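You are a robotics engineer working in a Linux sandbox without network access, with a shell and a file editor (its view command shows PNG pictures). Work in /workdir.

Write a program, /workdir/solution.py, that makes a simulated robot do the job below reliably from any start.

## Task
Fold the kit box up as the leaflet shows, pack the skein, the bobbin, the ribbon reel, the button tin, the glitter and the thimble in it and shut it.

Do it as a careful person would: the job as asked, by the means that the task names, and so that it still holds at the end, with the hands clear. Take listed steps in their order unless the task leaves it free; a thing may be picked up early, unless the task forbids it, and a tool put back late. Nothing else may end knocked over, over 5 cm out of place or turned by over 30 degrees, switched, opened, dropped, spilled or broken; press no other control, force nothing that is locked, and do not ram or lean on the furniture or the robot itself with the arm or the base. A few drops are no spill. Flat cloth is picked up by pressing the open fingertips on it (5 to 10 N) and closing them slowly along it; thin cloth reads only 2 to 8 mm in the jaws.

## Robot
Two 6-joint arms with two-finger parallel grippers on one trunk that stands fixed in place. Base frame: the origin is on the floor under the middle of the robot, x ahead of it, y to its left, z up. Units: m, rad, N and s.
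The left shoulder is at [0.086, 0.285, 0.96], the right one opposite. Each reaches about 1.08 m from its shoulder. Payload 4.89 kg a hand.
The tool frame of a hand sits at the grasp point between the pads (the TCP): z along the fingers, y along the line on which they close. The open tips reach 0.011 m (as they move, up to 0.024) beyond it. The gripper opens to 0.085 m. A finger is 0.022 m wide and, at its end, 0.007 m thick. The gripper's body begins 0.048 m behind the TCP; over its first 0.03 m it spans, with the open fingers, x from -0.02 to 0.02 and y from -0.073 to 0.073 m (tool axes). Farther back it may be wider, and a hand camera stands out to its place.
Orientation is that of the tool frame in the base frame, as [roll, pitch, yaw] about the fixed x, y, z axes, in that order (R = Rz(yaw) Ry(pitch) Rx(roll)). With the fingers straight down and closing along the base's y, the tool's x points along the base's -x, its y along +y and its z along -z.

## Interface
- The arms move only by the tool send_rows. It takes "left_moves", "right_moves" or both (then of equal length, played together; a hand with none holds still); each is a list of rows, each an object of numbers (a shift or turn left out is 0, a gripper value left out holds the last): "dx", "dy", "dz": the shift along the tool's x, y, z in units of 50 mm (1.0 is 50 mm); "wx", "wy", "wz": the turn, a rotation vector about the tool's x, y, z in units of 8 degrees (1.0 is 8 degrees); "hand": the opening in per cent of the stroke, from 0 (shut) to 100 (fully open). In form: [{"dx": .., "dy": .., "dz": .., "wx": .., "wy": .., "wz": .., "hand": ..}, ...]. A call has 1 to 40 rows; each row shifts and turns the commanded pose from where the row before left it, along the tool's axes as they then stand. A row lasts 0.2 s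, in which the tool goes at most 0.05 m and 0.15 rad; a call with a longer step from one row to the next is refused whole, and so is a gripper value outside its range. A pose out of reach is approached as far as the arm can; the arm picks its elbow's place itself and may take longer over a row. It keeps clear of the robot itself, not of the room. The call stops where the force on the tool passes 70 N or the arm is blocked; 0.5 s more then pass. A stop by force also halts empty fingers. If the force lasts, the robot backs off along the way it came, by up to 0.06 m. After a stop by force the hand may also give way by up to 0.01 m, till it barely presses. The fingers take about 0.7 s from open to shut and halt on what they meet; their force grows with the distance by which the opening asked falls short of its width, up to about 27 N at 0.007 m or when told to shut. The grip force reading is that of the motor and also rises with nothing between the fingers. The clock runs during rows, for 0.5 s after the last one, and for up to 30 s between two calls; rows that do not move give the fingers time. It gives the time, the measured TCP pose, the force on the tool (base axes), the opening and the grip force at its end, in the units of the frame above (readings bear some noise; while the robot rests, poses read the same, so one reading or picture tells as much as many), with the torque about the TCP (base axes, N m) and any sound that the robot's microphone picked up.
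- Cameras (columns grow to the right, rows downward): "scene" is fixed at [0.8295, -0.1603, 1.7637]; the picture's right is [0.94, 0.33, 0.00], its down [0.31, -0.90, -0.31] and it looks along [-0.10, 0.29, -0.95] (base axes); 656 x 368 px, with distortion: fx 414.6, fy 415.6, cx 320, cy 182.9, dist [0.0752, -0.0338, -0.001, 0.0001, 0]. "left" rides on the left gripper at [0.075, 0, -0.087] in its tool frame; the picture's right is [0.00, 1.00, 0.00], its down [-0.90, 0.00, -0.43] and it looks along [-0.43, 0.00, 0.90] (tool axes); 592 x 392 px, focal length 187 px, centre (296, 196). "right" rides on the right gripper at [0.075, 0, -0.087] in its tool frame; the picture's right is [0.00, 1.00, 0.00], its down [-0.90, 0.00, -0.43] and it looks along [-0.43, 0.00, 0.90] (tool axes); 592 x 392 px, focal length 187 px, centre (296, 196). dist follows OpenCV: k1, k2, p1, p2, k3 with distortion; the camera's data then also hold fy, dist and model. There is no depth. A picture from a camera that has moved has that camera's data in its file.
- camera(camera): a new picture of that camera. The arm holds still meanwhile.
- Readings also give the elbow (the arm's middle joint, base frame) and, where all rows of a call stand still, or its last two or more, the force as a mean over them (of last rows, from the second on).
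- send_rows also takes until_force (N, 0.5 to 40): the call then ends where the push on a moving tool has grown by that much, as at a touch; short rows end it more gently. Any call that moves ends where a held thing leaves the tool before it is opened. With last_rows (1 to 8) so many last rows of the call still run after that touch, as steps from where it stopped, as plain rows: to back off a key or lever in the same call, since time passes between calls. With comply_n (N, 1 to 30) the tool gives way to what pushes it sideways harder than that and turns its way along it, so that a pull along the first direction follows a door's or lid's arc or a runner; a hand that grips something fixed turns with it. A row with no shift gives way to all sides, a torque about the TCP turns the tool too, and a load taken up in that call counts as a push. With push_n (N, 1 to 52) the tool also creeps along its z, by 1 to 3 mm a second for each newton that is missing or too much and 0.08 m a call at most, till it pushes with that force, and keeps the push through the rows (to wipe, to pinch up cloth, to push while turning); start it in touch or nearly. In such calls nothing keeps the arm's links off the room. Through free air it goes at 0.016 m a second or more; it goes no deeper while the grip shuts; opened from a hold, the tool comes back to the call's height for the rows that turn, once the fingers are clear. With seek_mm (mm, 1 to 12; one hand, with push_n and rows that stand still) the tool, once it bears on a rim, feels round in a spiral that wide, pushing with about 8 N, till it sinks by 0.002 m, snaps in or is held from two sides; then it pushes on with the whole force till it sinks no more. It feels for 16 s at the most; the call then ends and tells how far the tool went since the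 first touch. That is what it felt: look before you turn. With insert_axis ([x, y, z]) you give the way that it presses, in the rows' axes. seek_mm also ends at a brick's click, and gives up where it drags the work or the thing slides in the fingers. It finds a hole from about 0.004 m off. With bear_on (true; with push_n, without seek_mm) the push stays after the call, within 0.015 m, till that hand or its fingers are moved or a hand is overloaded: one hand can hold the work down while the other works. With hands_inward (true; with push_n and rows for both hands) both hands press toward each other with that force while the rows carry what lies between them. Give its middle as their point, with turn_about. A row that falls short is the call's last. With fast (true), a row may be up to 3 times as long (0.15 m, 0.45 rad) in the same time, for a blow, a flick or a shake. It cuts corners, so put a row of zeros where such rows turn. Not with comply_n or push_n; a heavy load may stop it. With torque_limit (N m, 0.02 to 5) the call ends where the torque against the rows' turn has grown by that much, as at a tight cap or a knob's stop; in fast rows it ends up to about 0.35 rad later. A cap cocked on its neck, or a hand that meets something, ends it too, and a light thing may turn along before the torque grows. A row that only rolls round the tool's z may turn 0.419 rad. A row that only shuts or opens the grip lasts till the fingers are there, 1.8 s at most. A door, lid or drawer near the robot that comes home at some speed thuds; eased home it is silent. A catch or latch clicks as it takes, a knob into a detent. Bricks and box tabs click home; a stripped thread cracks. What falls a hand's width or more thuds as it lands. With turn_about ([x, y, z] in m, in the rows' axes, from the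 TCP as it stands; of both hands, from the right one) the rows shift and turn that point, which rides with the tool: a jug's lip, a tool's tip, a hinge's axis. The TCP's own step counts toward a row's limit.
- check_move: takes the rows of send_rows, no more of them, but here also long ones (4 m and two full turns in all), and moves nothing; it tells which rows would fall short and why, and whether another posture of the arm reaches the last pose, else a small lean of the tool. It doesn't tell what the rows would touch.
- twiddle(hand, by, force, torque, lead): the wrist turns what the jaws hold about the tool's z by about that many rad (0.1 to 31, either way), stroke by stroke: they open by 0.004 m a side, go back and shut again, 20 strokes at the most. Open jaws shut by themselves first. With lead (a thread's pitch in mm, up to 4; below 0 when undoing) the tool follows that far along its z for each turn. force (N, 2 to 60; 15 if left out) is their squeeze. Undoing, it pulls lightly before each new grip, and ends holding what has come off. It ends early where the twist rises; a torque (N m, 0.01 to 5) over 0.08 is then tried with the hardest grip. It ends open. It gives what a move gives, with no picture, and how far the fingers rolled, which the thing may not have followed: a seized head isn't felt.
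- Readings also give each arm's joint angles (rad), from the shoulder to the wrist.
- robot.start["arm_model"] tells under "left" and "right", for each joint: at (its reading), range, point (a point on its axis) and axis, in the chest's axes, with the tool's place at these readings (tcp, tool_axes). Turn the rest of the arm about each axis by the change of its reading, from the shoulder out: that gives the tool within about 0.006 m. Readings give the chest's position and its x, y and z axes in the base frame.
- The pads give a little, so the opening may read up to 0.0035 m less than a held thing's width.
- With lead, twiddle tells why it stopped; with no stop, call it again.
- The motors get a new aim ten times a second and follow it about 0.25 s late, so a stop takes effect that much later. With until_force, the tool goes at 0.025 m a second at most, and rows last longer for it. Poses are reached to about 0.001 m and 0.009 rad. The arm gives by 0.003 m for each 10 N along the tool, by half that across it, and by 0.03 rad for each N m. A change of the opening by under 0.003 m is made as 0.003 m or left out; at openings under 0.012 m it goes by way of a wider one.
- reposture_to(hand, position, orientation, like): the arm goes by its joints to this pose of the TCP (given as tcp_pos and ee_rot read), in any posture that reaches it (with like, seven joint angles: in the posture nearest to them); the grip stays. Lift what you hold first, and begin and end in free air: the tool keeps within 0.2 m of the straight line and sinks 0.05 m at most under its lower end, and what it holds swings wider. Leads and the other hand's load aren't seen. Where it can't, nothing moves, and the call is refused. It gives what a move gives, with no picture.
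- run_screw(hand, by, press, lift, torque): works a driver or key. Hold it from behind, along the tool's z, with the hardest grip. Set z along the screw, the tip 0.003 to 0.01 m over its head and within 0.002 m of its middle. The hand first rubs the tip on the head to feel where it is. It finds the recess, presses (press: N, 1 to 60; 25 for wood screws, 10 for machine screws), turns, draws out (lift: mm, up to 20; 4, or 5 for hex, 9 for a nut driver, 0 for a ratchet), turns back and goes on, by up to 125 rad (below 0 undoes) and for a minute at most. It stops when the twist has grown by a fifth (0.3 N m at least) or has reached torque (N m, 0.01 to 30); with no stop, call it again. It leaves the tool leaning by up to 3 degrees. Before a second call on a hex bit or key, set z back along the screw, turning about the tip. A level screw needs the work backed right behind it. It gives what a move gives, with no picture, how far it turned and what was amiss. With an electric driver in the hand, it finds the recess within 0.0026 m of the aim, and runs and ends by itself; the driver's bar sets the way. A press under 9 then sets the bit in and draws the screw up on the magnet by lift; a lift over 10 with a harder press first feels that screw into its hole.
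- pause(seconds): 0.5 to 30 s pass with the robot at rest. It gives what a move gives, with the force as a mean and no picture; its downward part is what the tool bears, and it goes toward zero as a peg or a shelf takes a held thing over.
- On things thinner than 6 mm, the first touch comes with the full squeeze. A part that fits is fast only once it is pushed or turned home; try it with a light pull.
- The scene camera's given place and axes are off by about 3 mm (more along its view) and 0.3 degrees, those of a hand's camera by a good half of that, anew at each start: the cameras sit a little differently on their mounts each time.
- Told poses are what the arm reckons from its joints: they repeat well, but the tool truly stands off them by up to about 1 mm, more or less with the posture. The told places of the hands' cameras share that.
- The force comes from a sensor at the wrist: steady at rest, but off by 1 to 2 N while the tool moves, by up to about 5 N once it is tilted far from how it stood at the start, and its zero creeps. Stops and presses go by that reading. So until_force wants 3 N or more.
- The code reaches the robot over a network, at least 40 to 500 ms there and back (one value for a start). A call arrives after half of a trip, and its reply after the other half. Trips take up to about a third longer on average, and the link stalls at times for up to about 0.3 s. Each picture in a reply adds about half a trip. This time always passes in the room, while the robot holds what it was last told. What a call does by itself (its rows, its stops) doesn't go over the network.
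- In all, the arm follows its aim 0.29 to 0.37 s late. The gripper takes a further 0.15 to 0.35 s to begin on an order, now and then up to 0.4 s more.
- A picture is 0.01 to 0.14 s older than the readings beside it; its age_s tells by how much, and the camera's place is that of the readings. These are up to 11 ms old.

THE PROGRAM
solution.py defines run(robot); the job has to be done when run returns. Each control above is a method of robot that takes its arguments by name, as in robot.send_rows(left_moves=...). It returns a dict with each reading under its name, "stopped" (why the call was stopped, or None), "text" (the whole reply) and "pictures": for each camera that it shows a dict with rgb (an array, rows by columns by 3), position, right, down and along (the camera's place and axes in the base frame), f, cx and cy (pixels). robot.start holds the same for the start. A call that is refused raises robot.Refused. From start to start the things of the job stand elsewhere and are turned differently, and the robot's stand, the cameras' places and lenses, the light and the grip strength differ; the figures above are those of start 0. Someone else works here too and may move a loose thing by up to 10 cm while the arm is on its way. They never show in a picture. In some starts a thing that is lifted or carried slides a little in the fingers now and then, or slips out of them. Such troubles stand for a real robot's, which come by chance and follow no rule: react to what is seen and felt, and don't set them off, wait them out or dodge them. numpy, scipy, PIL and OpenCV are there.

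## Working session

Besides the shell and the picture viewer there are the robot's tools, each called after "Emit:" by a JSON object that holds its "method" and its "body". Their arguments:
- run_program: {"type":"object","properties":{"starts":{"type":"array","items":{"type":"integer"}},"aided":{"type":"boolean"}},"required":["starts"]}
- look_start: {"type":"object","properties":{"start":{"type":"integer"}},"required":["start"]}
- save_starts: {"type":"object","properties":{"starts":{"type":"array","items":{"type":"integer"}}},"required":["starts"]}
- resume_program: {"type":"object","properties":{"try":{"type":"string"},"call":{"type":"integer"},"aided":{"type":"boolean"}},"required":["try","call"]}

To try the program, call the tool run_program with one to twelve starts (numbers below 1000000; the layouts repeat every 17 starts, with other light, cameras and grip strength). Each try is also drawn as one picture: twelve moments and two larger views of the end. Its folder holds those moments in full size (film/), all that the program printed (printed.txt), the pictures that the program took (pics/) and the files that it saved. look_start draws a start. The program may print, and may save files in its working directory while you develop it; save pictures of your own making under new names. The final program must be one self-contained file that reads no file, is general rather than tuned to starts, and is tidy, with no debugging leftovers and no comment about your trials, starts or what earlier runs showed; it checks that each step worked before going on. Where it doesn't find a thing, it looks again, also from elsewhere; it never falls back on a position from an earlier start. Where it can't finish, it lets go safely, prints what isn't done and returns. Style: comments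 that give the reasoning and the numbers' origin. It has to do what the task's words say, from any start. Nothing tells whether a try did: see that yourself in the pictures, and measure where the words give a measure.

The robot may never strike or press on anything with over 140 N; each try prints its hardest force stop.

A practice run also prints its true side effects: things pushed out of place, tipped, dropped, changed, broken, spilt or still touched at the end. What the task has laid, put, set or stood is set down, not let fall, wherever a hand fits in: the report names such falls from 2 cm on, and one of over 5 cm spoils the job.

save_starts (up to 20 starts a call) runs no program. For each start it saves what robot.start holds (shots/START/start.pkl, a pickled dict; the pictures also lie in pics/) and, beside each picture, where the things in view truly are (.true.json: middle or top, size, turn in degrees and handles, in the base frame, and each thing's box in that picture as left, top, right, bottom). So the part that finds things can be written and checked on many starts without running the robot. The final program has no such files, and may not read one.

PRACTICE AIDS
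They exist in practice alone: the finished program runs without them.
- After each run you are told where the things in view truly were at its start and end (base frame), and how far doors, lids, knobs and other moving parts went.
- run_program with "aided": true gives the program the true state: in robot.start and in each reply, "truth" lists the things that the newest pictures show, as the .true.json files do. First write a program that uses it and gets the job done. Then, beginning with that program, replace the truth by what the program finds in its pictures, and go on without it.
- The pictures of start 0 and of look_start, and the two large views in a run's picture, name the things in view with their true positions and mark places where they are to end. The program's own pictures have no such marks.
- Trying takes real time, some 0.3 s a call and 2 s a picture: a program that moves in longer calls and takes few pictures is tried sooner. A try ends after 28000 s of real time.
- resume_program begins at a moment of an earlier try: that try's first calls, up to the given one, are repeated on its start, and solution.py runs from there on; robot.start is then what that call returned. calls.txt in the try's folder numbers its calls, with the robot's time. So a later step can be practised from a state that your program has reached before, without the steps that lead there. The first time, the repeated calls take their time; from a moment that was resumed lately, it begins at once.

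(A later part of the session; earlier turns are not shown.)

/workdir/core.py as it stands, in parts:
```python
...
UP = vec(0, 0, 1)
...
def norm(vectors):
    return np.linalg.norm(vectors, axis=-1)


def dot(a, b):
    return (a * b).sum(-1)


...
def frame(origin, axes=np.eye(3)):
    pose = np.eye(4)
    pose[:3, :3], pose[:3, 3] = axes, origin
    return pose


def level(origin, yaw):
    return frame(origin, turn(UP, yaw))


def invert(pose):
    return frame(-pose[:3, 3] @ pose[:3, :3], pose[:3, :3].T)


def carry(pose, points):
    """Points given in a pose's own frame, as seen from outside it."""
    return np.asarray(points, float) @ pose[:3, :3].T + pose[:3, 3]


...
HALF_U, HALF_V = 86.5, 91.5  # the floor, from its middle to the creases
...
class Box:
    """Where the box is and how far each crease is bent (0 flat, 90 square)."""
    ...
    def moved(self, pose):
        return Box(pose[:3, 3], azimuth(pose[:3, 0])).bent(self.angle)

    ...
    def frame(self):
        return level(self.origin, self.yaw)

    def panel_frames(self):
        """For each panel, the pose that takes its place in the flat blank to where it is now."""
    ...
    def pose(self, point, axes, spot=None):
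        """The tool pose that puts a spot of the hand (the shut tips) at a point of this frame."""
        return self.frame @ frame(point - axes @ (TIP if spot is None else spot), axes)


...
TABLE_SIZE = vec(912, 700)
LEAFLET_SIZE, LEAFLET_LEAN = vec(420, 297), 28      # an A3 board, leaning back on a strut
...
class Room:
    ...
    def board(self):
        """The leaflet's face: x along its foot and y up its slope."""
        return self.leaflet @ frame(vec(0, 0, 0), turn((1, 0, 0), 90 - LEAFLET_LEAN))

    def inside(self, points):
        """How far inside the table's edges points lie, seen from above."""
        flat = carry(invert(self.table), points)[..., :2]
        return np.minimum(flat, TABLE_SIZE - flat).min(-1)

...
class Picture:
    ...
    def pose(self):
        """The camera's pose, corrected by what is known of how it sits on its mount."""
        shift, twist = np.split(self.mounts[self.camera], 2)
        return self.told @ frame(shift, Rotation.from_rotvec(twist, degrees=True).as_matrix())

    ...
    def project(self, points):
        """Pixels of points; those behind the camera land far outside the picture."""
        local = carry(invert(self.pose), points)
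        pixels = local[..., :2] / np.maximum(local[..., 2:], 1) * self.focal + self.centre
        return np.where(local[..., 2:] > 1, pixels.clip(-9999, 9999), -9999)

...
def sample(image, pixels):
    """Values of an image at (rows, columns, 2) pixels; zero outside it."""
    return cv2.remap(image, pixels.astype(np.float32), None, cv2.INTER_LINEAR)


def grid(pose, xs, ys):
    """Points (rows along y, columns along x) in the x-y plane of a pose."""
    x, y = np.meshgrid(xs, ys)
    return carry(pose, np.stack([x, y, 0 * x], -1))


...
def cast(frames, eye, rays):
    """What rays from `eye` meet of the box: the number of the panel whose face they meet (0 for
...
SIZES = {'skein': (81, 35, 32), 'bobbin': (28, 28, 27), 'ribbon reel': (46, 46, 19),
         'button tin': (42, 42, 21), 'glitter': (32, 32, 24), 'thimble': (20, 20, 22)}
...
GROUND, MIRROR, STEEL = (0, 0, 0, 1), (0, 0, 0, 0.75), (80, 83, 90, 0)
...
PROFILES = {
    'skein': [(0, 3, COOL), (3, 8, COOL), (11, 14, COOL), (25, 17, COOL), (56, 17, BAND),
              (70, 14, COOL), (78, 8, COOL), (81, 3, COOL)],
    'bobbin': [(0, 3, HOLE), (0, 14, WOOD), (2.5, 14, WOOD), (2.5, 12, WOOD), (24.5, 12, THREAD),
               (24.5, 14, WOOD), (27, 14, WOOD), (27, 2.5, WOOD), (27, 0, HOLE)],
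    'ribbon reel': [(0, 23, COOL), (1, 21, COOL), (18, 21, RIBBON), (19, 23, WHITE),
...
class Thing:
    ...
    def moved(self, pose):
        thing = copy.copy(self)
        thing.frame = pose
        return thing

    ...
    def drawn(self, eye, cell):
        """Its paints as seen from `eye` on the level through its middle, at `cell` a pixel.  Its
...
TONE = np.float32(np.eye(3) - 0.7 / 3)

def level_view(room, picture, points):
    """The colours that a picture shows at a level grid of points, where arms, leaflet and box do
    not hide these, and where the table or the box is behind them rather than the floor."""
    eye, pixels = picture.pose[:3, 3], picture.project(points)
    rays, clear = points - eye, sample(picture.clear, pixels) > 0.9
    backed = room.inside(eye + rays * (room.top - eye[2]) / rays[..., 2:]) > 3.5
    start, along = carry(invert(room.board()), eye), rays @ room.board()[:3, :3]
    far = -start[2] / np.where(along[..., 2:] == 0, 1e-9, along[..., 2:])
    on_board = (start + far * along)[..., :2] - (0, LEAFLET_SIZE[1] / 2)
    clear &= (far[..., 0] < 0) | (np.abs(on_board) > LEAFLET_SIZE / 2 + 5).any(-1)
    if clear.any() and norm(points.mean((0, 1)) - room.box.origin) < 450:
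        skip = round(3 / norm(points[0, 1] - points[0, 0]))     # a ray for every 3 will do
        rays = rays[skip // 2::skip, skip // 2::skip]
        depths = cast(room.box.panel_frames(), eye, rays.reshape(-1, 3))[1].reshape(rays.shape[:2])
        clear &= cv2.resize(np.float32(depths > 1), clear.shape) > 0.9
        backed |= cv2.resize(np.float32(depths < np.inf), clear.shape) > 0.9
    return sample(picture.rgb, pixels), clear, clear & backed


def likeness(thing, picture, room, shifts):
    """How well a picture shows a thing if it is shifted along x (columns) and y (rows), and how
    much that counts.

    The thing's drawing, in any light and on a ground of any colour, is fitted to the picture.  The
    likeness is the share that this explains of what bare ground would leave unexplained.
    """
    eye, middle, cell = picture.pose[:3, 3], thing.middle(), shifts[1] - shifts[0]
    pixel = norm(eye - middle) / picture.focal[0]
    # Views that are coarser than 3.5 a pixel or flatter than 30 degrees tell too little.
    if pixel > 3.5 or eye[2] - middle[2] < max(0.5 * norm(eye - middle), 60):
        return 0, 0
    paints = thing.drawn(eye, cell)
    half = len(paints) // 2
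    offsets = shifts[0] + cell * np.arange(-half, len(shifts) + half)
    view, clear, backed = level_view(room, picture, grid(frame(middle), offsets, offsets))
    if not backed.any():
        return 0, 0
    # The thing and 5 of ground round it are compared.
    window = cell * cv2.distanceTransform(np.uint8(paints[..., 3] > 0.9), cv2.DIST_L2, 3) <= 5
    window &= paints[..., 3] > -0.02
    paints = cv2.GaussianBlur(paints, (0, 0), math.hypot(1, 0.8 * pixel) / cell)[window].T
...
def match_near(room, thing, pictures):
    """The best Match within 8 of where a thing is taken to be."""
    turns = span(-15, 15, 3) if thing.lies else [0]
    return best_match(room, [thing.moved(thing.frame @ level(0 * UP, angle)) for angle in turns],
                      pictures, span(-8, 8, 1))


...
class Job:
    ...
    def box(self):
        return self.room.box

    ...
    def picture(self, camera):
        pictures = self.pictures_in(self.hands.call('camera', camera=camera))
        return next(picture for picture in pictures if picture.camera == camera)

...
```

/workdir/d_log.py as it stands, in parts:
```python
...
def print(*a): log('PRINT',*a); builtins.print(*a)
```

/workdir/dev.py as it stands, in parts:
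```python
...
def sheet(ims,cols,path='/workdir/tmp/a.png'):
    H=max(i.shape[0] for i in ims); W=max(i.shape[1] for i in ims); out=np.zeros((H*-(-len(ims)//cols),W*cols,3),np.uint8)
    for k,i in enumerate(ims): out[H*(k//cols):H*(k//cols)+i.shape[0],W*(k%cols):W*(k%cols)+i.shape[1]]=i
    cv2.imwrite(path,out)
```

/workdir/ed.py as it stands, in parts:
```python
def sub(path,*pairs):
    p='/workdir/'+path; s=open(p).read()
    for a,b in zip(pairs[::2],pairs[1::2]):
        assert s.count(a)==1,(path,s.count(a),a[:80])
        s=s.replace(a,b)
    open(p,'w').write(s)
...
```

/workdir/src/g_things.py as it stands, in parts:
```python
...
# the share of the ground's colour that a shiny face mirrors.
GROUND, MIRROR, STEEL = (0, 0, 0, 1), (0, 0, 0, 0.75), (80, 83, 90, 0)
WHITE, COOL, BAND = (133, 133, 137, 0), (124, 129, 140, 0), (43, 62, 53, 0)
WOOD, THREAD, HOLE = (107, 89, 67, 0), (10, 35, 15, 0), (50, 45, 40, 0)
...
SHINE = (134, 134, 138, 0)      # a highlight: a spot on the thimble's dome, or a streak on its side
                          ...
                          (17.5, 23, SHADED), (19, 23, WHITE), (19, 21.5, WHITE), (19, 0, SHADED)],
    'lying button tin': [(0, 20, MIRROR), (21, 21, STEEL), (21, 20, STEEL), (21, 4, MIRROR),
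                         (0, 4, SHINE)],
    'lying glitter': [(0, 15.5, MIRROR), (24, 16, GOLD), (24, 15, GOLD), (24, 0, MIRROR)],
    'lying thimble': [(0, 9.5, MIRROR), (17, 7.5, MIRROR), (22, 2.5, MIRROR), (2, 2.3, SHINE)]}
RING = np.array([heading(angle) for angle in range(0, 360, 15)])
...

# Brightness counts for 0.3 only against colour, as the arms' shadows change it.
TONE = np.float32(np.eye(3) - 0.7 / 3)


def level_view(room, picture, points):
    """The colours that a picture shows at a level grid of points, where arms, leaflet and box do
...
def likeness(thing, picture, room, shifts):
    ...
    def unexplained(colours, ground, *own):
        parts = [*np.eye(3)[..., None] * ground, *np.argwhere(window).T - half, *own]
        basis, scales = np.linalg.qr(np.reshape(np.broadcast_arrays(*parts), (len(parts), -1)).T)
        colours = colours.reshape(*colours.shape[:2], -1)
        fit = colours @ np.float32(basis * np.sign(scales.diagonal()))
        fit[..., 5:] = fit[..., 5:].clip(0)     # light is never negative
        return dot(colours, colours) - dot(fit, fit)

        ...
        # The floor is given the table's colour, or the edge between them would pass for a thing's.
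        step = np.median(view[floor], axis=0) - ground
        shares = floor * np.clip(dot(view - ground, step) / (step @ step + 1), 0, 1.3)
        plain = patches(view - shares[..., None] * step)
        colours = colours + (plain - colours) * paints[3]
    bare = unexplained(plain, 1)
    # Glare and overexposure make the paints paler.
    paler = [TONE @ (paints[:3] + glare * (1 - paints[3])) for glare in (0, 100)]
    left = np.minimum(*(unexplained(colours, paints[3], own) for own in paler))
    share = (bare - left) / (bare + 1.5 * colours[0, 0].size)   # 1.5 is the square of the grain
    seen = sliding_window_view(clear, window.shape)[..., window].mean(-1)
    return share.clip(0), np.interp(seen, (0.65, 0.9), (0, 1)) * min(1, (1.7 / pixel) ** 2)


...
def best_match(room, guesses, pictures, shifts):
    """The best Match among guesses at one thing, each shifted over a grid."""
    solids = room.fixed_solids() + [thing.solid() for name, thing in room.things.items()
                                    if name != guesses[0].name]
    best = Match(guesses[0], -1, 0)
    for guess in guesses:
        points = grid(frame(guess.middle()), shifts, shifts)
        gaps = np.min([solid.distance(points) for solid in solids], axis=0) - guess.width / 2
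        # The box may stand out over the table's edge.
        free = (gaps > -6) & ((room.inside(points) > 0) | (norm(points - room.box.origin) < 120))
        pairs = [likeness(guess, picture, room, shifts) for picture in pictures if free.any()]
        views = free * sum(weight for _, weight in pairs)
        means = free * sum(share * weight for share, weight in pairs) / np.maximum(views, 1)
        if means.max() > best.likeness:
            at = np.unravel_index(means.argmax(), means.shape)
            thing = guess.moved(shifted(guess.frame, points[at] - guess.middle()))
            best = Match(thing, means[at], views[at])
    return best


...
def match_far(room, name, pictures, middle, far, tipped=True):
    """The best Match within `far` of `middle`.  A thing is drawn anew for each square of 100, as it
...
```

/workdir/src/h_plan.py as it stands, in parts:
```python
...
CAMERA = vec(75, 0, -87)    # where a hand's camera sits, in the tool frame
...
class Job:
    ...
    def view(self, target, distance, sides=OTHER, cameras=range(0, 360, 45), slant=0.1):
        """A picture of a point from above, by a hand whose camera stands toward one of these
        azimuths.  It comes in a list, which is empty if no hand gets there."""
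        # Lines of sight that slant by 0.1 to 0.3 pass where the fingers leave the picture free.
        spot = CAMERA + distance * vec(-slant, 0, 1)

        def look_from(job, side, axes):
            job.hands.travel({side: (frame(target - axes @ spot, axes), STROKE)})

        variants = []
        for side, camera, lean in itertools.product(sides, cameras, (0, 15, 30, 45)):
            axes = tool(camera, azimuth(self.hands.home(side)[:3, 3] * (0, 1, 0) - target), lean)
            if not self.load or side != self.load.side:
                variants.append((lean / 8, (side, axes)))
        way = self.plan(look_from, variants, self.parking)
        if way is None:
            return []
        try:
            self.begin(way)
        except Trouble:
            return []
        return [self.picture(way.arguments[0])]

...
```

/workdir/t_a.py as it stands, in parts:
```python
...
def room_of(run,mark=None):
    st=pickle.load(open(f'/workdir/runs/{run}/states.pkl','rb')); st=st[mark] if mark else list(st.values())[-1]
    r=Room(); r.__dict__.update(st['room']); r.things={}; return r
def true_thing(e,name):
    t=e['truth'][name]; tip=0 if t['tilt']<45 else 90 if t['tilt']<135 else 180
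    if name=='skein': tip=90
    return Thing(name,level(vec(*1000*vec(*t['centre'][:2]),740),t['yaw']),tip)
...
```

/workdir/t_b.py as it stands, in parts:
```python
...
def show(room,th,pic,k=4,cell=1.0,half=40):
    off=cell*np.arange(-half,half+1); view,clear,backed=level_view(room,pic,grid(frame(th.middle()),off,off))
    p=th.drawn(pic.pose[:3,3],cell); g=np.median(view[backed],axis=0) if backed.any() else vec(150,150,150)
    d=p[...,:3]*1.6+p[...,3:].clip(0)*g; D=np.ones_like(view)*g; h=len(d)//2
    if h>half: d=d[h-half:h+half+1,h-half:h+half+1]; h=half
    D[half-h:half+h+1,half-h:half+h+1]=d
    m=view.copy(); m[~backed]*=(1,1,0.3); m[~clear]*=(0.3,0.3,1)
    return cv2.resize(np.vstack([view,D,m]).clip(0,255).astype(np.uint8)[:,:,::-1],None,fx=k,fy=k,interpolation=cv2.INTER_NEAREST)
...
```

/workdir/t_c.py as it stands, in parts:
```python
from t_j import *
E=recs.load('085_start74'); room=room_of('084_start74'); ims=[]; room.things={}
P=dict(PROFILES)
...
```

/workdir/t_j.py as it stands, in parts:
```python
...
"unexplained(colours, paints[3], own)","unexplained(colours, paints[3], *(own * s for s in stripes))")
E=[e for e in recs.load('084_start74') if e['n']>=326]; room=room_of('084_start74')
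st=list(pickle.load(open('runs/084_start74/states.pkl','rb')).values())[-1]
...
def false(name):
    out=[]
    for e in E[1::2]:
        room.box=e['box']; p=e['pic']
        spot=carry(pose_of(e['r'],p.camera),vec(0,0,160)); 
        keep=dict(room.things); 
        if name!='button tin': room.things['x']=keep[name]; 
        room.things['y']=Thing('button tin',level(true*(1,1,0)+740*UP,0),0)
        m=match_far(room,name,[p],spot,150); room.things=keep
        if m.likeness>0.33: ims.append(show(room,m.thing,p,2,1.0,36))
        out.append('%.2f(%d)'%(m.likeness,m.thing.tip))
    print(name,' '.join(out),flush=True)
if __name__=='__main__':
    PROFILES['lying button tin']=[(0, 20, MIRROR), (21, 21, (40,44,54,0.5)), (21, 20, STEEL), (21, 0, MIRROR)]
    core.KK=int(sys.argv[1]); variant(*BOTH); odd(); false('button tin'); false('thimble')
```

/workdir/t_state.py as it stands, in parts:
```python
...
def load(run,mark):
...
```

View /workdir/tmp/a.png

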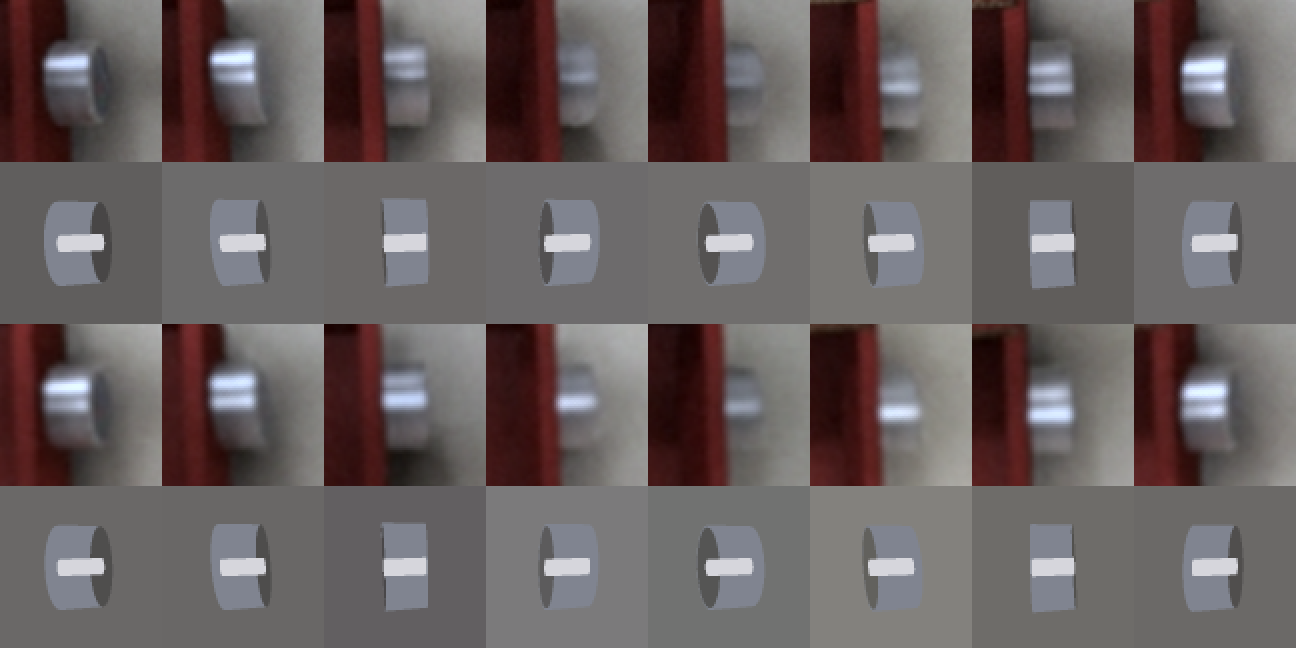

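```bash
cd /workdir && export OMP_NUM_THREADS=1 OPENBLAS_NUM_THREADS=1 && grep -n "def cast" -A28 src/e_see.py && grep -n "red\b\|redness" src/*.py | head -20
```

```text
120:def cast(frames, eye, rays):
121-    """What rays from `eye` meet of the box: the number of the panel whose face they meet (0 for
122-    none, -1 for a cut edge of the card), and how far away."""
123-    met, depth = np.zeros(len(rays), int), np.full(len(rays), np.inf)
124-    for number, pose in enumerate(frames.values(), 1):
125-        start, along = carry(invert(pose), eye), rays @ pose[:3, :3]
126-        heights = vec(CARD, CARD / 2, 0) if start[2] > CARD / 2 else vec(0, CARD / 2, CARD)
127-        far = (heights[:, None] - start[2]) / np.where(along[:, 2] == 0, 1e-9, along[:, 2])
128-        inside = (panel_at(start[:2] + far[..., None] * along[:, :2]) == number) & (far > 0)
129-        far = np.where(inside, far, np.inf).min(0)
130-        nearer = far < depth
131-        met[nearer], depth[nearer] = np.where(inside[0], number, -1)[nearer], far[nearer]
132-    return met, depth
133-
134-
135-def visible_edges(box, picture, names):
136-    """The points on these panels' edges that a picture should show: their panels, places, pixels
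137-    and outward normals in the picture, and which are lines.  Against the table an edge is a step
138-    from red to not red; against card, a cut edge is a brown line and a crease does not show."""
139-    frames, eye = box.panel_frames(), picture.pose[:3, 3]
140-    order, labels, places = list(PANELS), [], []
141-    for name in names:
142-        points, normals, cut = EDGES[name]
143-        face = CARD if carry(invert(frames[name]), eye)[2] > CARD / 2 else 0
144-        trio = np.stack([points, points + normals, points + normals[:, ::-1] * (1, -1)])
145-        for part, height in ((trio, face), (trio[:, cut], CARD / 2)):
146-            places.append(carry(frames[name], np.insert(part, 2, height, axis=2)))
147-            labels += [(order.index(name) + 1, height != face)] * part.shape[1]
148-    (numbers, lines), places = np.array(labels).T, np.hstack(places)
src/b_box.py:5:# The blank's sizes, measured on pictures of it lying flat.
src/d_hands.py:156:    def measured(self, side):
src/d_hands.py:253:        super().__init__(room, {side: self.measured(side) for side in OTHER},
src/d_hands.py:257:    def measured(self, side):
src/d_hands.py:311:                    here = self.measured(side)
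src/d_hands.py:316:                self.pose[side] = self.measured(side)
src/d_hands.py:354:        height = carry(self.measured(side), TIP)[2] - self.room.top
src/d_hands.py:399:            far, angle = apart(self.measured(side), self.pose[side])
src/d_hands.py:406:                self.pose[side] = self.measured(side)
src/e_see.py:27:        # The card's red: above 0.4 in light and shade alike, and under 0.2 for all around it.
src/e_see.py:28:        red, green, _ = cv2.split(cv2.GaussianBlur(self.rgb, (0, 0), 0.6))
src/e_see.py:29:        self.excess = red - green
src/e_see.py:30:        self.redness = self.excess / (red + green + 20)
src/e_see.py:138:    from red to not red; against card, a cut edge is a brown line and a crease does not show."""
src/e_see.py:169:    pixels.  A step is placed by red minus green, which blur does not shift."""
src/e_see.py:174:    excess, redness, clear = (sample(image, probes)
src/e_see.py:175:                              for image in (picture.excess, picture.redness, picture.clear))
src/e_see.py:182:        dip = sum(at(redness, shift + by) - at(redness, shift + by / 6) for by in (-3, 3))
src/e_see.py:186:    inside = np.maximum(at(redness, -2.5), at(redness, -2))
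src/e_see.py:187:    outside = np.minimum(at(redness, 1), at(redness, 2.5))
```

```bash
cd /workdir && export OMP_NUM_THREADS=1 OPENBLAS_NUM_THREADS=1 && cat > t_k.py <<'E'
from t_j import *
NEW='''
def level_view(room, picture, points):
    eye, pixels = picture.pose[:3, 3], picture.project(points)
    rays, clear = points - eye, sample(picture.clear, pixels) > 0.9
    table = room.inside(eye + rays * (room.top - eye[2]) / rays[..., 2:]) > 3.5
    start, along = carry(invert(room.board()), eye), rays @ room.board()[:3, :3]
    far = -start[2] / np.where(along[..., 2:] == 0, 1e-9, along[..., 2:])
    on_board = (start + far * along)[..., :2] - (0, LEAFLET_SIZE[1] / 2)
    clear &= (far[..., 0] < 0) | (np.abs(on_board) > LEAFLET_SIZE / 2 + 5).any(-1)
    card = np.zeros_like(clear)
    if clear.any() and norm(points.mean((0, 1)) - room.box.origin) < 450:
        skip = round(3 / norm(points[0, 1] - points[0, 0]))     # a ray for every 3 will do
        rays = rays[skip // 2::skip, skip // 2::skip]
        depths = cast(room.box.panel_frames(), eye, rays.reshape(-1, 3))[1].reshape(rays.shape[:2])
        clear &= cv2.resize(np.float32(depths > 1), clear.shape) > 0.9
        card = cv2.resize(np.float32(depths < np.inf), clear.shape) > 0.9
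    return sample(picture.rgb, pixels), clear, clear & table & ~card, clear & card


def likeness(thing, picture, room, shifts):
    eye, middle, cell = picture.pose[:3, 3], thing.middle(), shifts[1] - shifts[0]
    pixel = norm(eye - middle) / picture.focal[0]
    if pixel > 3.5 or eye[2] - middle[2] < max(0.5 * norm(eye - middle), 60):
        return 0, 0
    paints = thing.drawn(eye, cell)
    half = len(paints) // 2
    offsets = shifts[0] + cell * np.arange(-half, len(shifts) + half)
    view, clear, table, card = level_view(room, picture, grid(frame(middle), offsets, offsets))
    if not (table | card).any():
        return 0, 0
    window = cell * cv2.distanceTransform(np.uint8(paints[..., 3] > 0.9), cv2.DIST_L2, 3) <= 5
    window &= paints[..., 3] > -0.02
    paints = cv2.GaussianBlur(paints, (0, 0), math.hypot(1, 0.8 * pixel) / cell)[window].T
    across = cell * (np.argwhere(window)[:, ::-1] - half) @ thing.frame[:2, 1] / thing.width
    stripes = [np.floor(KK * (across + 0.5)).clip(0, KK - 1) == k for k in range(KK)] if thing.lies else [1]

    def patches(image):
        image = cv2.GaussianBlur(np.float32(image) @ TONE, (0, 0), 1 / cell)
        return sliding_window_view(image, window.shape, (0, 1))[..., window]

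    def unexplained(colours, ground, *own):
        parts = [*np.eye(3)[..., None] * ground, *np.argwhere(window).T - half, *stripes[1:], *own]
        basis, scales = np.linalg.qr(np.reshape(np.broadcast_arrays(*parts), (len(parts), -1)).T)
        colours = colours.reshape(*colours.shape[:2], -1)
        fit = colours @ np.float32(basis * np.sign(scales.diagonal()))
        fit[..., 4 + len(stripes):] = fit[..., 4 + len(stripes):].clip(0)     # light is never negative
        return dot(colours, colours) - dot(fit, fit)

    def explained(view, backed):
        ground, floor = np.median(view[backed], axis=0), clear & ~table & ~card
        view = np.where(clear[..., None], view, ground)
        colours = plain = patches(view)
        if floor.any():
            step = np.median(view[floor], axis=0) - ground
            shares = floor * np.clip(dot(view - ground, step) / (step @ step + 1), 0, 1.3)
            plain = patches(view - shares[..., None] * step)
            colours = colours + (plain - colours) * paints[3]
        bare = unexplained(plain, 1)
        paler = [TONE @ (paints[:3] + glare * (1 - paints[3])) for glare in (0, 100)]
        left = np.minimum(*(unexplained(colours, paints[3], *(own * s for s in stripes)) for own in paler))
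        return (bare - left) / (bare + 1.5 * colours[0, 0].size)

    share = explained(view, table | card)
    if card.any() and table.any() and R1:
        redness = (view[..., 0] - view[..., 1]) / (view[..., 0] + view[..., 1] + 20)
        red = np.interp(redness, (R0, R1), (0, 1)) * (cell * cv2.distanceTransform(np.uint8(~card & clear), cv2.DIST_L2, 3) < 7)
        share = np.maximum(share, explained(view + red[..., None] * (np.median(view[table], axis=0) - view), table))
    seen = sliding_window_view(clear, window.shape)[..., window].mean(-1)
    return share.clip(0), np.interp(seen, (0.65, 0.9), (0, 1)) * min(1, (1.7 / pixel) ** 2)
'''
exec(NEW,core.__dict__)
P=dict(PROFILES); E5=recs.load('085_start74'); room5=room_of('084_start74')
def setup(kk,r0,r1):
    PROFILES.update(P); core.KK,core.R0,core.R1=kk,r0,r1
    if kk>1: PROFILES['lying button tin']=[(0, 20, MIRROR), (21, 21, (40,44,54,0.5)), (21, 20, STEEL), (21, 0, MIRROR)]
def sixteen():
    r=[]
    for e in E5:
        room5.box=e['box']; th=true_thing(e,'button tin'); th=th.moved(th.frame@level(0*UP,90))
        m=max((match_near(room5,th.moved(th.frame@level(0*UP,a)),[e['pic']]) for a in (0,180)),key=lambda m:m.likeness); r.append('%.2f'%m.likeness)
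    return ' '.join(r)
if __name__=='__main__':
    for kk in (1,7):
        for r in ((0,0),(0.05,0.3),(0.03,0.2),(0.02,0.1)):
            setup(kk,*r); print(kk,r,sixteen(),flush=True)
E
python t_k.py
```

```text
1 (0, 0) 0.15 0.22 0.30 0.11 0.03 0.22 0.35 0.23 0.15 0.19 0.43 0.21 0.08 0.24 0.45 0.23
1 (0.05, 0.3) 0.15 0.22 0.30 0.11 0.03 0.22 0.35 0.23 0.15 0.19 0.43 0.21 0.09 0.24 0.45 0.23
1 (0.03, 0.2) 0.15 0.22 0.30 0.11 0.03 0.22 0.35 0.23 0.15 0.19 0.43 0.21 0.09 0.24 0.45 0.23
1 (0.02, 0.1) 0.15 0.22 0.30 0.11 0.03 0.22 0.35 0.23 0.15 0.19 0.43 0.21 0.09 0.24 0.45 0.23
7 (0, 0) 0.44 0.55 0.49 0.17 0.06 0.19 0.57 0.50 0.41 0.49 0.57 0.19 0.06 0.20 0.61 0.50
7 (0.05, 0.3) 0.45 0.55 0.49 0.18 0.06 0.19 0.57 0.51 0.42 0.49 0.57 0.19 0.07 0.20 0.61 0.50
7 (0.03, 0.2) 0.45 0.55 0.49 0.18 0.06 0.19 0.57 0.51 0.42 0.49 0.57 0.19 0.07 0.20 0.61 0.50
7 (0.02, 0.1) 0.45 0.56 0.49 0.18 0.06 0.19 0.57 0.52 0.42 0.51 0.57 0.19 0.07 0.20 0.61 0.50
```

```bash
cd /workdir && export OMP_NUM_THREADS=1 OPENBLAS_NUM_THREADS=1 && cat > t_l.py <<'E'
from t_k import *
import t_j
def tins():
    out=[]
    for key,room,es in D:
        if key[1]!='button tin' or key[2]==18: continue
        room.things={}
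        for e in es:
            if key[1] not in e['truth']: continue
            room.box=e['box']; th=true_thing(e,key[1])
            m=max((match_near(room,th.moved(th.frame@level(0*UP,a)),[e['pic']]) for a in (90,-90)),key=lambda m:m.likeness)
            if m.views>0.3: out.append('%.2f'%m.likeness)
        out.append('|')
    return ' '.join(out)
for w in eval(sys.argv[1]):
    core.TONE=np.float32(np.eye(3)-(1-w)/3)
    setup(7,0,0); print('w',w); print(sixteen()); print(tins()); false('button tin')
sheet(t_j.ims,12,'tmp/f%s.png'%sys.argv[2])
E
(python t_l.py "[0.3,0.15]" 1 > tmp/o1.txt &  python t_l.py "[0.08]" 2 > tmp/o2.txt; wait); cat tmp/o1.txt tmp/o2.txt
```

```text
w 0.3
0.44 0.55 0.49 0.17 0.06 0.19 0.57 0.50 0.41 0.49 0.57 0.19 0.06 0.20 0.61 0.50
0.73 0.65 0.78 0.73 0.76 | 0.79 0.79 0.86 0.88 0.85 | 0.86 0.84 0.87 0.86 0.61 | 0.64 0.25 0.14 0.34 |
button tin 0.42(90) 0.49(90) 0.46(90) 0.58(90) 0.27(90) 0.00(0) 0.35(90) 0.19(90) 0.42(90) 0.32(90)
w 0.15
0.53 0.62 0.59 0.21 0.07 0.26 0.62 0.58 0.49 0.57 0.62 0.22 0.07 0.25 0.66 0.56
0.76 0.72 0.81 0.76 0.81 | 0.77 0.76 0.84 0.87 0.82 | 0.85 0.81 0.86 0.85 0.58 | 0.71 0.33 0.23 0.37 |
button tin 0.43(90) 0.42(90) 0.40(90) 0.40(90) 0.26(90) 0.00(0) 0.41(90) 0.00(0) 0.28(90) 0.25(90)
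w 0.08
0.61 0.68 0.68 0.26 0.10 0.35 0.67 0.66 0.57 0.62 0.67 0.27 0.09 0.30 0.70 0.61
0.80 0.77 0.84 0.79 0.86 | 0.76 0.75 0.84 0.87 0.81 | 0.85 0.80 0.86 0.85 0.58 | 0.75 0.41 0.30 0.39 |
button tin 0.43(90) 0.40(90) 0.43(90) 0.20(90) 0.27(90) 0.29(90) 0.34(90) 0.00(0) 0.13(90) 0.12(90)
```

View /workdir/tmp/f1.png

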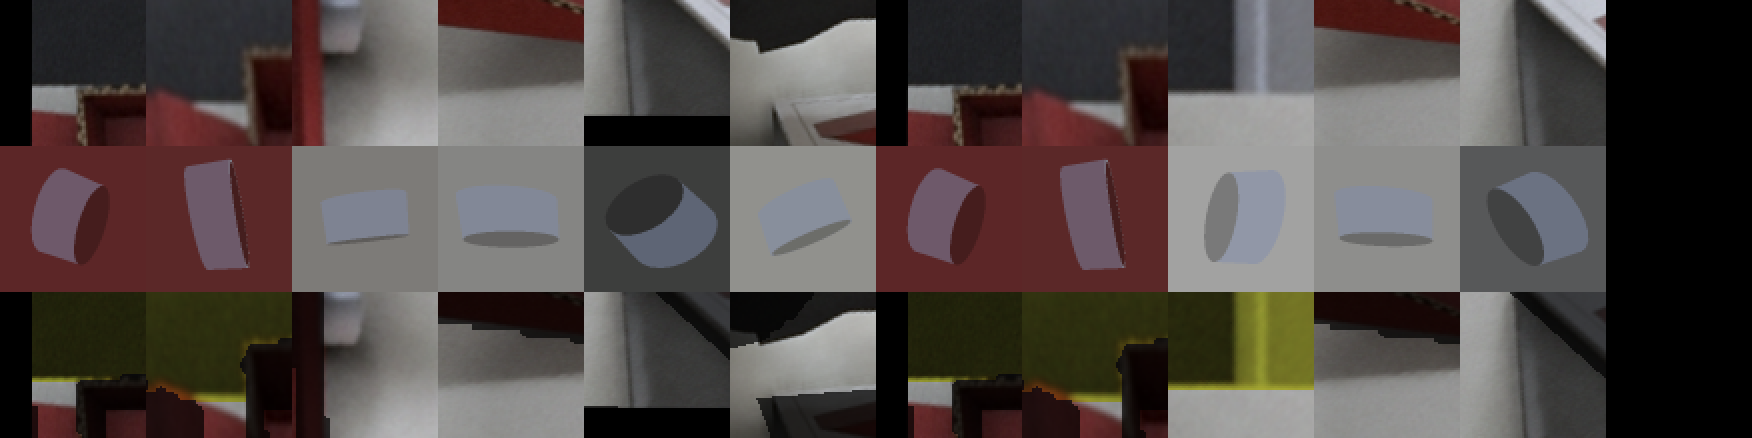

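```bash
cd /workdir && export OMP_NUM_THREADS=1 OPENBLAS_NUM_THREADS=1 && cat > t_l.py <<'E'
from t_k import *
import t_j
w=float(sys.argv[1]); core.TONE=np.float32(np.eye(3)-(1-w)/3)
setup(7,0,0); print('w',w)
if sys.argv[2]=='a':
    odd(); [false(n) for n in ('thimble','glitter','ribbon reel','bobbin','skein')]
else:
    U=pickle.load(open('tmp/up.pkl','rb'))
    for w in (0.3,0.15,0.08):
      core.TONE=np.float32(np.eye(3)-(1-w)/3); print(w); core.KK=1
      for n in SIZES:
        for k in (0,1):
            v=[]
            for r,nn,kk,room,e in U:
                if (nn,kk)==(n,k):
                    room.box=e['box']; room.things={}; m=match_near(room,true_thing(e,n),[e['pic']])
                    if m.views>0.8: v.append(m.likeness)
            print('  ',n,k,len(v),np.percentile(v,(0,10,50,90)),flush=True)
E
(python t_l.py 0.1 a > tmp/o1.txt &  python t_l.py 0.1 b > tmp/o2.txt; wait); cat tmp/o1.txt tmp/o2.txt
```

```text
w 0.1
   ('078_start63', 'bobbin', 9) 90 out 0.79/1.0 0.76/1.0 0.79/1.0 0.76/1.0
   ('078_start63', 'bobbin', 9) 90 in 0.80/1.0 0.83/1.0 0.86/1.0 0.86/1.0 0.86/1.0
   ('078_start63', 'button tin', 18) 180 out 0.89/1.0 0.33/1.0 0.59/1.0 0.86/1.0 0.24/1.0
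   ('078_start64', 'ribbon reel', 18) 180 out 0.65/1.0 0.58/1.0 0.67/1.0 0.52/1.0 0.77/1.0
   ('078_start64', 'ribbon reel', 18) 180 in 0.86/1.0 0.86/1.0 0.45/1.0 0.65/1.0
   ('078_start64', 'ribbon reel', 18) 180 in 0.77/1.0 0.78/1.0 0.78/1.0 0.80/1.0 0.81/1.0
   ('078_start64', 'thimble', 9) 90 in 0.64/1.0 0.69/1.0 0.51/1.0 0.54/1.0 0.63/1.0
   ('078_start65', 'glitter', 9) 90 in 0.80/1.0 0.75/1.0 0.76/1.0 0.64/1.0 0.83/1.0
   ('078_start65', 'thimble', 9) 90 out 0.32/1.0 0.35/1.0 0.32/1.0 0.35/1.0 0.30/1.0
   ('078_start65', 'thimble', 9) 90 in 0.64/1.0 0.64/1.0 0.65/1.0
   ('078_start66', 'ribbon reel', 9) 90 in 0.86/1.0 0.86/1.0 0.85/1.0 0.88/1.0 0.75/1.0
   ('078_start66', 'button tin', 9) 90 out 0.78/1.0 0.75/1.0 0.83/1.0 0.78/1.0 0.84/1.0
   ('078_start66', 'button tin', 9) 90 in 0.76/1.0 0.75/1.0 0.84/1.0 0.87/1.0 0.81/1.0
   ('078_start66', 'glitter', 9) 90 in 0.62/1.0 0.51/1.0 0.62/1.0 0.53/1.0 0.25/0.4
   ('078_start68', 'glitter', 9) 90 in 0.84/1.0 0.85/1.0 0.86/1.0 0.83/1.0 0.85/1.0
   ('078_start69', 'thimble', 9) 90 in 0.68/1.0 0.67/1.0 0.68/1.0 0.71/1.0 0.71/1.0
   ('074_start52', 'button tin', 9) 90 in 0.85/1.0 0.80/1.0 0.86/1.0 0.85/1.0 0.58/0.9
   ('084_74', 'button tin', 326) 90 out 0.74/1.0 0.39/0.8 0.28/0.6 0.38/0.6
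thimble 0.15(90) 0.38(90) 0.33(90) 0.16(90) 0.13(0) 0.00(0) 0.38(90) 0.00(0) 0.28(90) 0.33(0)
glitter 0.36(90) 0.14(90) 0.28(90) 0.37(90) 0.19(90) 0.25(90) 0.33(90) 0.00(0) 0.13(90) 0.27(90)
ribbon reel 0.38(90) 0.41(90) 0.29(90) 0.42(90) 0.37(90) 0.40(90) 0.15(90) 0.00(0) 0.17(90) 0.00(0)
bobbin 0.42(90) 0.00(0) 0.00(0) 0.00(0) 0.00(0) 0.00(0) 0.27(90) 0.00(0) 0.00(0) 0.26(90)
skein 0.22(45) 0.57(45) 0.45(45) 0.14(45) 0.19(45) 0.00(90) 0.29(90) 0.00(90) 0.06(90) 0.30(45)
w 0.1
0.3
   skein 0 29 [0.71 0.74 0.82 0.87]
   skein 1 24 [0.78 0.79 0.83 0.85]
   bobbin 0 25 [0.6  0.68 0.83 0.88]
   bobbin 1 32 [0.23 0.47 0.82 0.89]
   ribbon reel 0 28 [0.24 0.39 0.62 0.74]
   ribbon reel 1 30 [0.73 0.81 0.87 0.9 ]
   button tin 0 30 [0.29 0.65 0.74 0.8 ]
   button tin 1 28 [0.74 0.75 0.85 0.87]
   glitter 0 33 [0.68 0.73 0.79 0.83]
   glitter 1 22 [0.75 0.81 0.87 0.93]
   thimble 0 35 [0.15 0.42 0.59 0.72]
   thimble 1 22 [0.75 0.78 0.84 0.89]
0.15
   skein 0 29 [0.66 0.67 0.81 0.87]
   skein 1 24 [0.78 0.79 0.83 0.86]
   bobbin 0 25 [0.73 0.8  0.88 0.91]
   bobbin 1 32 [0.24 0.33 0.78 0.86]
   ribbon reel 0 28 [0.   0.03 0.36 0.66]
   ribbon reel 1 30 [0.57 0.65 0.81 0.85]
   button tin 0 30 [0.61 0.77 0.85 0.88]
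   button tin 1 28 [0.81 0.84 0.9  0.92]
   glitter 0 33 [0.71 0.76 0.79 0.84]
   glitter 1 22 [0.74 0.76 0.83 0.9 ]
   thimble 0 35 [0.   0.29 0.46 0.6 ]
   thimble 1 22 [0.7  0.74 0.82 0.87]
0.08
   skein 0 29 [0.56 0.61 0.78 0.87]
   skein 1 24 [0.77 0.79 0.84 0.87]
   bobbin 0 25 [0.86 0.88 0.9  0.93]
   bobbin 1 32 [0.23 0.27 0.77 0.85]
   ribbon reel 0 28 [0.   0.   0.17 0.57]
   ribbon reel 1 30 [0.35 0.49 0.76 0.81]
   button tin 0 30 [0.82 0.83 0.9  0.92]
   button tin 1 28 [0.83 0.86 0.92 0.94]
   glitter 0 33 [0.71 0.74 0.82 0.85]
   glitter 1 22 [0.68 0.75 0.83 0.89]
   thimble 0 35 [0.   0.26 0.37 0.51]
   thimble 1 22 [0.68 0.71 0.81 0.87]
```

```bash
cd /workdir && export OMP_NUM_THREADS=1 OPENBLAS_NUM_THREADS=1 && cp -r src src_084 && grep -n "TONE" src/*.py && cat > e.py <<'E'
from ed import *
sub('src/g_things.py',
"""    'lying button tin': [(0, 20, MIRROR), (21, 21, STEEL), (21, 20, STEEL), (21, 4, MIRROR),
                         (0, 4, SHINE)],
""","""    'lying button tin': [(0, 20, MIRROR), (21, 21, GLEAM), (21, 20, STEEL), (21, 0, MIRROR)],
""",
"""GROUND, MIRROR, STEEL = (0, 0, 0, 1), (0, 0, 0, 0.75), (80, 83, 90, 0)
""","""GROUND, MIRROR, STEEL, GLEAM = (0, 0, 0, 1), (0, 0, 0, 0.75), (80, 83, 90, 0), (40, 44, 54, 0.5)
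""",
"""# Brightness counts for 0.3 only against colour, as the arms' shadows change it.
TONE = np.float32(np.eye(3) - 0.7 / 3)


""","",
"""    paints = cv2.GaussianBlur(paints, (0, 0), math.hypot(1, 0.8 * pixel) / cell)[window].T

""","""    paints = cv2.GaussianBlur(paints, (0, 0), math.hypot(1, 0.8 * pixel) / cell)[window].T
    # Brightness counts for 0.3 only against colour, as the arms' shadows change it.  The tin is as
    # bright as what it mirrors, so for 0.1 there; and lying, it mirrors the lamps in stripes.
    is_tin, places = thing.name == 'button tin', np.argwhere(window)[:, ::-1] - half
    tone = np.float32(np.eye(3) - (0.9 if is_tin else 0.7) / 3)
    count = 7 if is_tin and thing.lies else 1
    across = np.floor(count * (cell * places @ thing.frame[:2, 1] / thing.width + 0.5))
    stripes = across.clip(0, count - 1) == np.arange(count)[:, None]

""",
"@ TONE,","@ tone,",
"""        parts = [*np.eye(3)[..., None] * ground, *np.argwhere(window).T - half, *own]
""","""        shading = [*np.eye(3)[..., None] * ground, *places.T, *stripes[1:]]
        parts = [*shading, *own]
""",
"""        fit[..., 5:] = fit[..., 5:].clip(0)     # light is never negative
""","""        fit[..., len(shading):] = fit[..., len(shading):].clip(0)   # light is never negative
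""",
"[TONE @ (paints","[tone @ (paints",
"unexplained(colours, paints[3], own) for own","unexplained(colours, paints[3], *stripes[:, None] * own) for own",
"""        free = (gaps > -6) & ((room.inside(points) > 0) | (norm(points - room.box.origin) < 120))
""","""        in_box = np.abs(carry(invert(room.box.frame), points)).max(-1) < HALF_U
        free = (gaps > -6) & ((room.inside(points) > 0) | in_box)
""")
sub('src/h_plan.py',
"""            if not self.load or side != self.load.side:
                variants.append((lean / 8, (side, axes)))
""","""            # Best from where the box does not hide the 20 round the point.
            eye = target + axes @ (CAMERA - spot)
            hidden = cast(frames, eye, target + 20 * RING - eye)[1] < 0.97
            if not self.load or side != self.load.side:
                variants.append((lean / 8 + 3 * hidden.mean(), (side, axes)))
""",
"""        variants = []
        for side, camera, lean in itertools.product(sides, cameras, (0, 15, 30, 45)):
""","""        variants, frames = [], self.box.panel_frames()
        for side, camera, lean in itertools.product(sides, cameras, (0, 15, 30, 45)):
""")
E
python e.py && python build.py && awk 'length>100' src/*.py; cat > t_find.py <<'E'
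# the first search for the tin, on the pictures of past runs
from t_b import *
import sys
for run in sys.argv[1:]:
    E=recs.load(run); st=pickle.load(open(f'runs/{run}/states.pkl','rb')); st=st['find the blank and the six things']
    room=room_of(run,'find the blank and the six things'); o,y,a=st['room']['box']; room.box=Box(o,y)
    es=[e for e in E if e['n']<=st['n']][:10]; pics=[e['pic'] for e in es]
    for p in pics: p.mounts=st['job']['mounts'] if hasattr(p,'mounts') else None
    tr={}
    for e in es: tr.update({n:true_thing(e,n) for n in SIZES if n in e['truth']})
    room.things={n:tr[n] for n in ('skein','bobbin','ribbon reel')}
    mid=carry(room.table,(*TABLE_SIZE/2,0)); m=match_far(room,'button tin',pics,mid,550,tipped=False)
    room.things['x']=tr['button tin']; room.things['x'].name='x'; f=match_far(room,'button tin',pics,mid,550,tipped=False)
    print(run,'%.2f/%.1f'%m[1:],'err %.0f'%norm(m.thing.frame[:2,3]-tr['button tin'].frame[:2,3]),'next %.2f'%f.likeness,[n for n in tr if norm(f.thing.frame[:2,3]-tr[n].frame[:2,3])<20],flush=True)
E
(python t_find.py 084_start7{0,1,2,3,4,5} 074_start6{1,2} > tmp/o1.txt 2>&1 & python t_find.py 084_start7{6,7,8,9} 084_start8{0,1} 074_start5{1,2} > tmp/o2.txt 2>&1; wait); cat tmp/o1.txt tmp/o2.txt; python t_d.py | grep tin
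```

```text
src/g_things.py:102:TONE = np.float32(np.eye(3) - 0.7 / 3)
src/g_things.py:149:        image = cv2.GaussianBlur(np.float32(image) @ TONE, (0, 0), 1 / cell)
src/g_things.py:171:    paler = [TONE @ (paints[:3] + glare * (1 - paints[3])) for glare in (0, 100)]
084_start70 0.86/5.2 err 1 next 0.00 []
084_start71 0.85/3.0 err 1 next 0.00 []
084_start72 0.86/4.5 err 1 next 0.00 []
084_start73 0.89/1.6 err 1 next 0.00 []
084_start74 0.85/3.9 err 0 next 0.16 []
084_start75 0.89/5.4 err 0 next 0.15 []
074_start61 0.87/1.6 err 0 next 0.16 []
Traceback (most recent call last):
  File "/workdir/t_find.py", line 5, in <module>
    E=recs.load(run); st=pickle.load(open(f'runs/{run}/states.pkl','rb')); st=st['find the blank and the six things']
                                     ~~~~^^^^^^^^^^^^^^^^^^^^^^^^^^^^^^^
FileNotFoundError: [Errno 2] No such file or directory: 'runs/074_start62/states.pkl'
084_start76 0.88/3.0 err 0 next 0.00 []
084_start77 0.84/3.8 err 1 next 0.00 []
084_start78 0.90/1.6 err 1 next 0.14 []
084_start79 0.80/3.4 err 1 next 0.53 []
084_start80 0.83/3.7 err 0 next 0.18 []
084_start81 0.88/3.1 err 2 next 0.56 []
074_start51 0.83/2.8 err 1 next 0.00 []
074_start52 0.85/4.5 err 1 next 0.02 []
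   ('078_start63', 'button tin', 18) 180 out 0.89/1.0 0.33/1.0 0.59/1.0 0.86/1.0 0.24/1.0
   ('078_start66', 'button tin', 9) 90 out 0.78/1.0 0.75/1.0 0.83/1.0 0.78/1.0 0.84/1.0
   ('078_start66', 'button tin', 9) 90 in 0.76/1.0 0.75/1.0 0.84/1.0 0.87/1.0 0.81/1.0
   ('074_start52', 'button tin', 9) 90 in 0.85/1.0 0.80/1.0 0.86/1.0 0.85/1.0 0.58/0.9
   ('084_74', 'button tin', 326) 90 out 0.74/1.0 0.39/0.8 0.28/0.6 0.38/0.6
```

```bash
cd /workdir && export OMP_NUM_THREADS=1 OPENBLAS_NUM_THREADS=1 && cat >> t_find.py <<'E'
    if f.likeness>0.4:
        ims=[]
        for p in pics:
            m=match_near(room,f.thing,[p])
            if m.views>0.1: print('   %.2f/%.2f'%m[1:],room.inside(f.thing.middle())); ims.append(show(room,f.thing,p,2,1.0,36))
        sheet(ims,6,f'tmp/f{run[-2:]}.png')
E
(python t_find.py 084_start79 > tmp/o1.txt 2>&1 & python t_find.py 084_start81 > tmp/o2.txt 2>&1; wait); cat tmp/o1.txt tmp/o2.txt; python -c "
import cv2,numpy as np
cv2.imwrite('tmp/a.png',np.hstack([cv2.imread('tmp/f79.png')[:438],cv2.imread('tmp/f81.png')[:438]]))"
```

```text
084_start79 0.80/3.4 err 1 next 0.53 []
   0.54/0.98 3.8491051154348668
   0.54/0.98 3.8491051154348668
   0.41/0.70 3.8491051154348668
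084_start81 0.88/3.1 err 2 next 0.56 []
   0.55/0.96 19.8818273225028
   0.57/0.94 19.8818273225028
```

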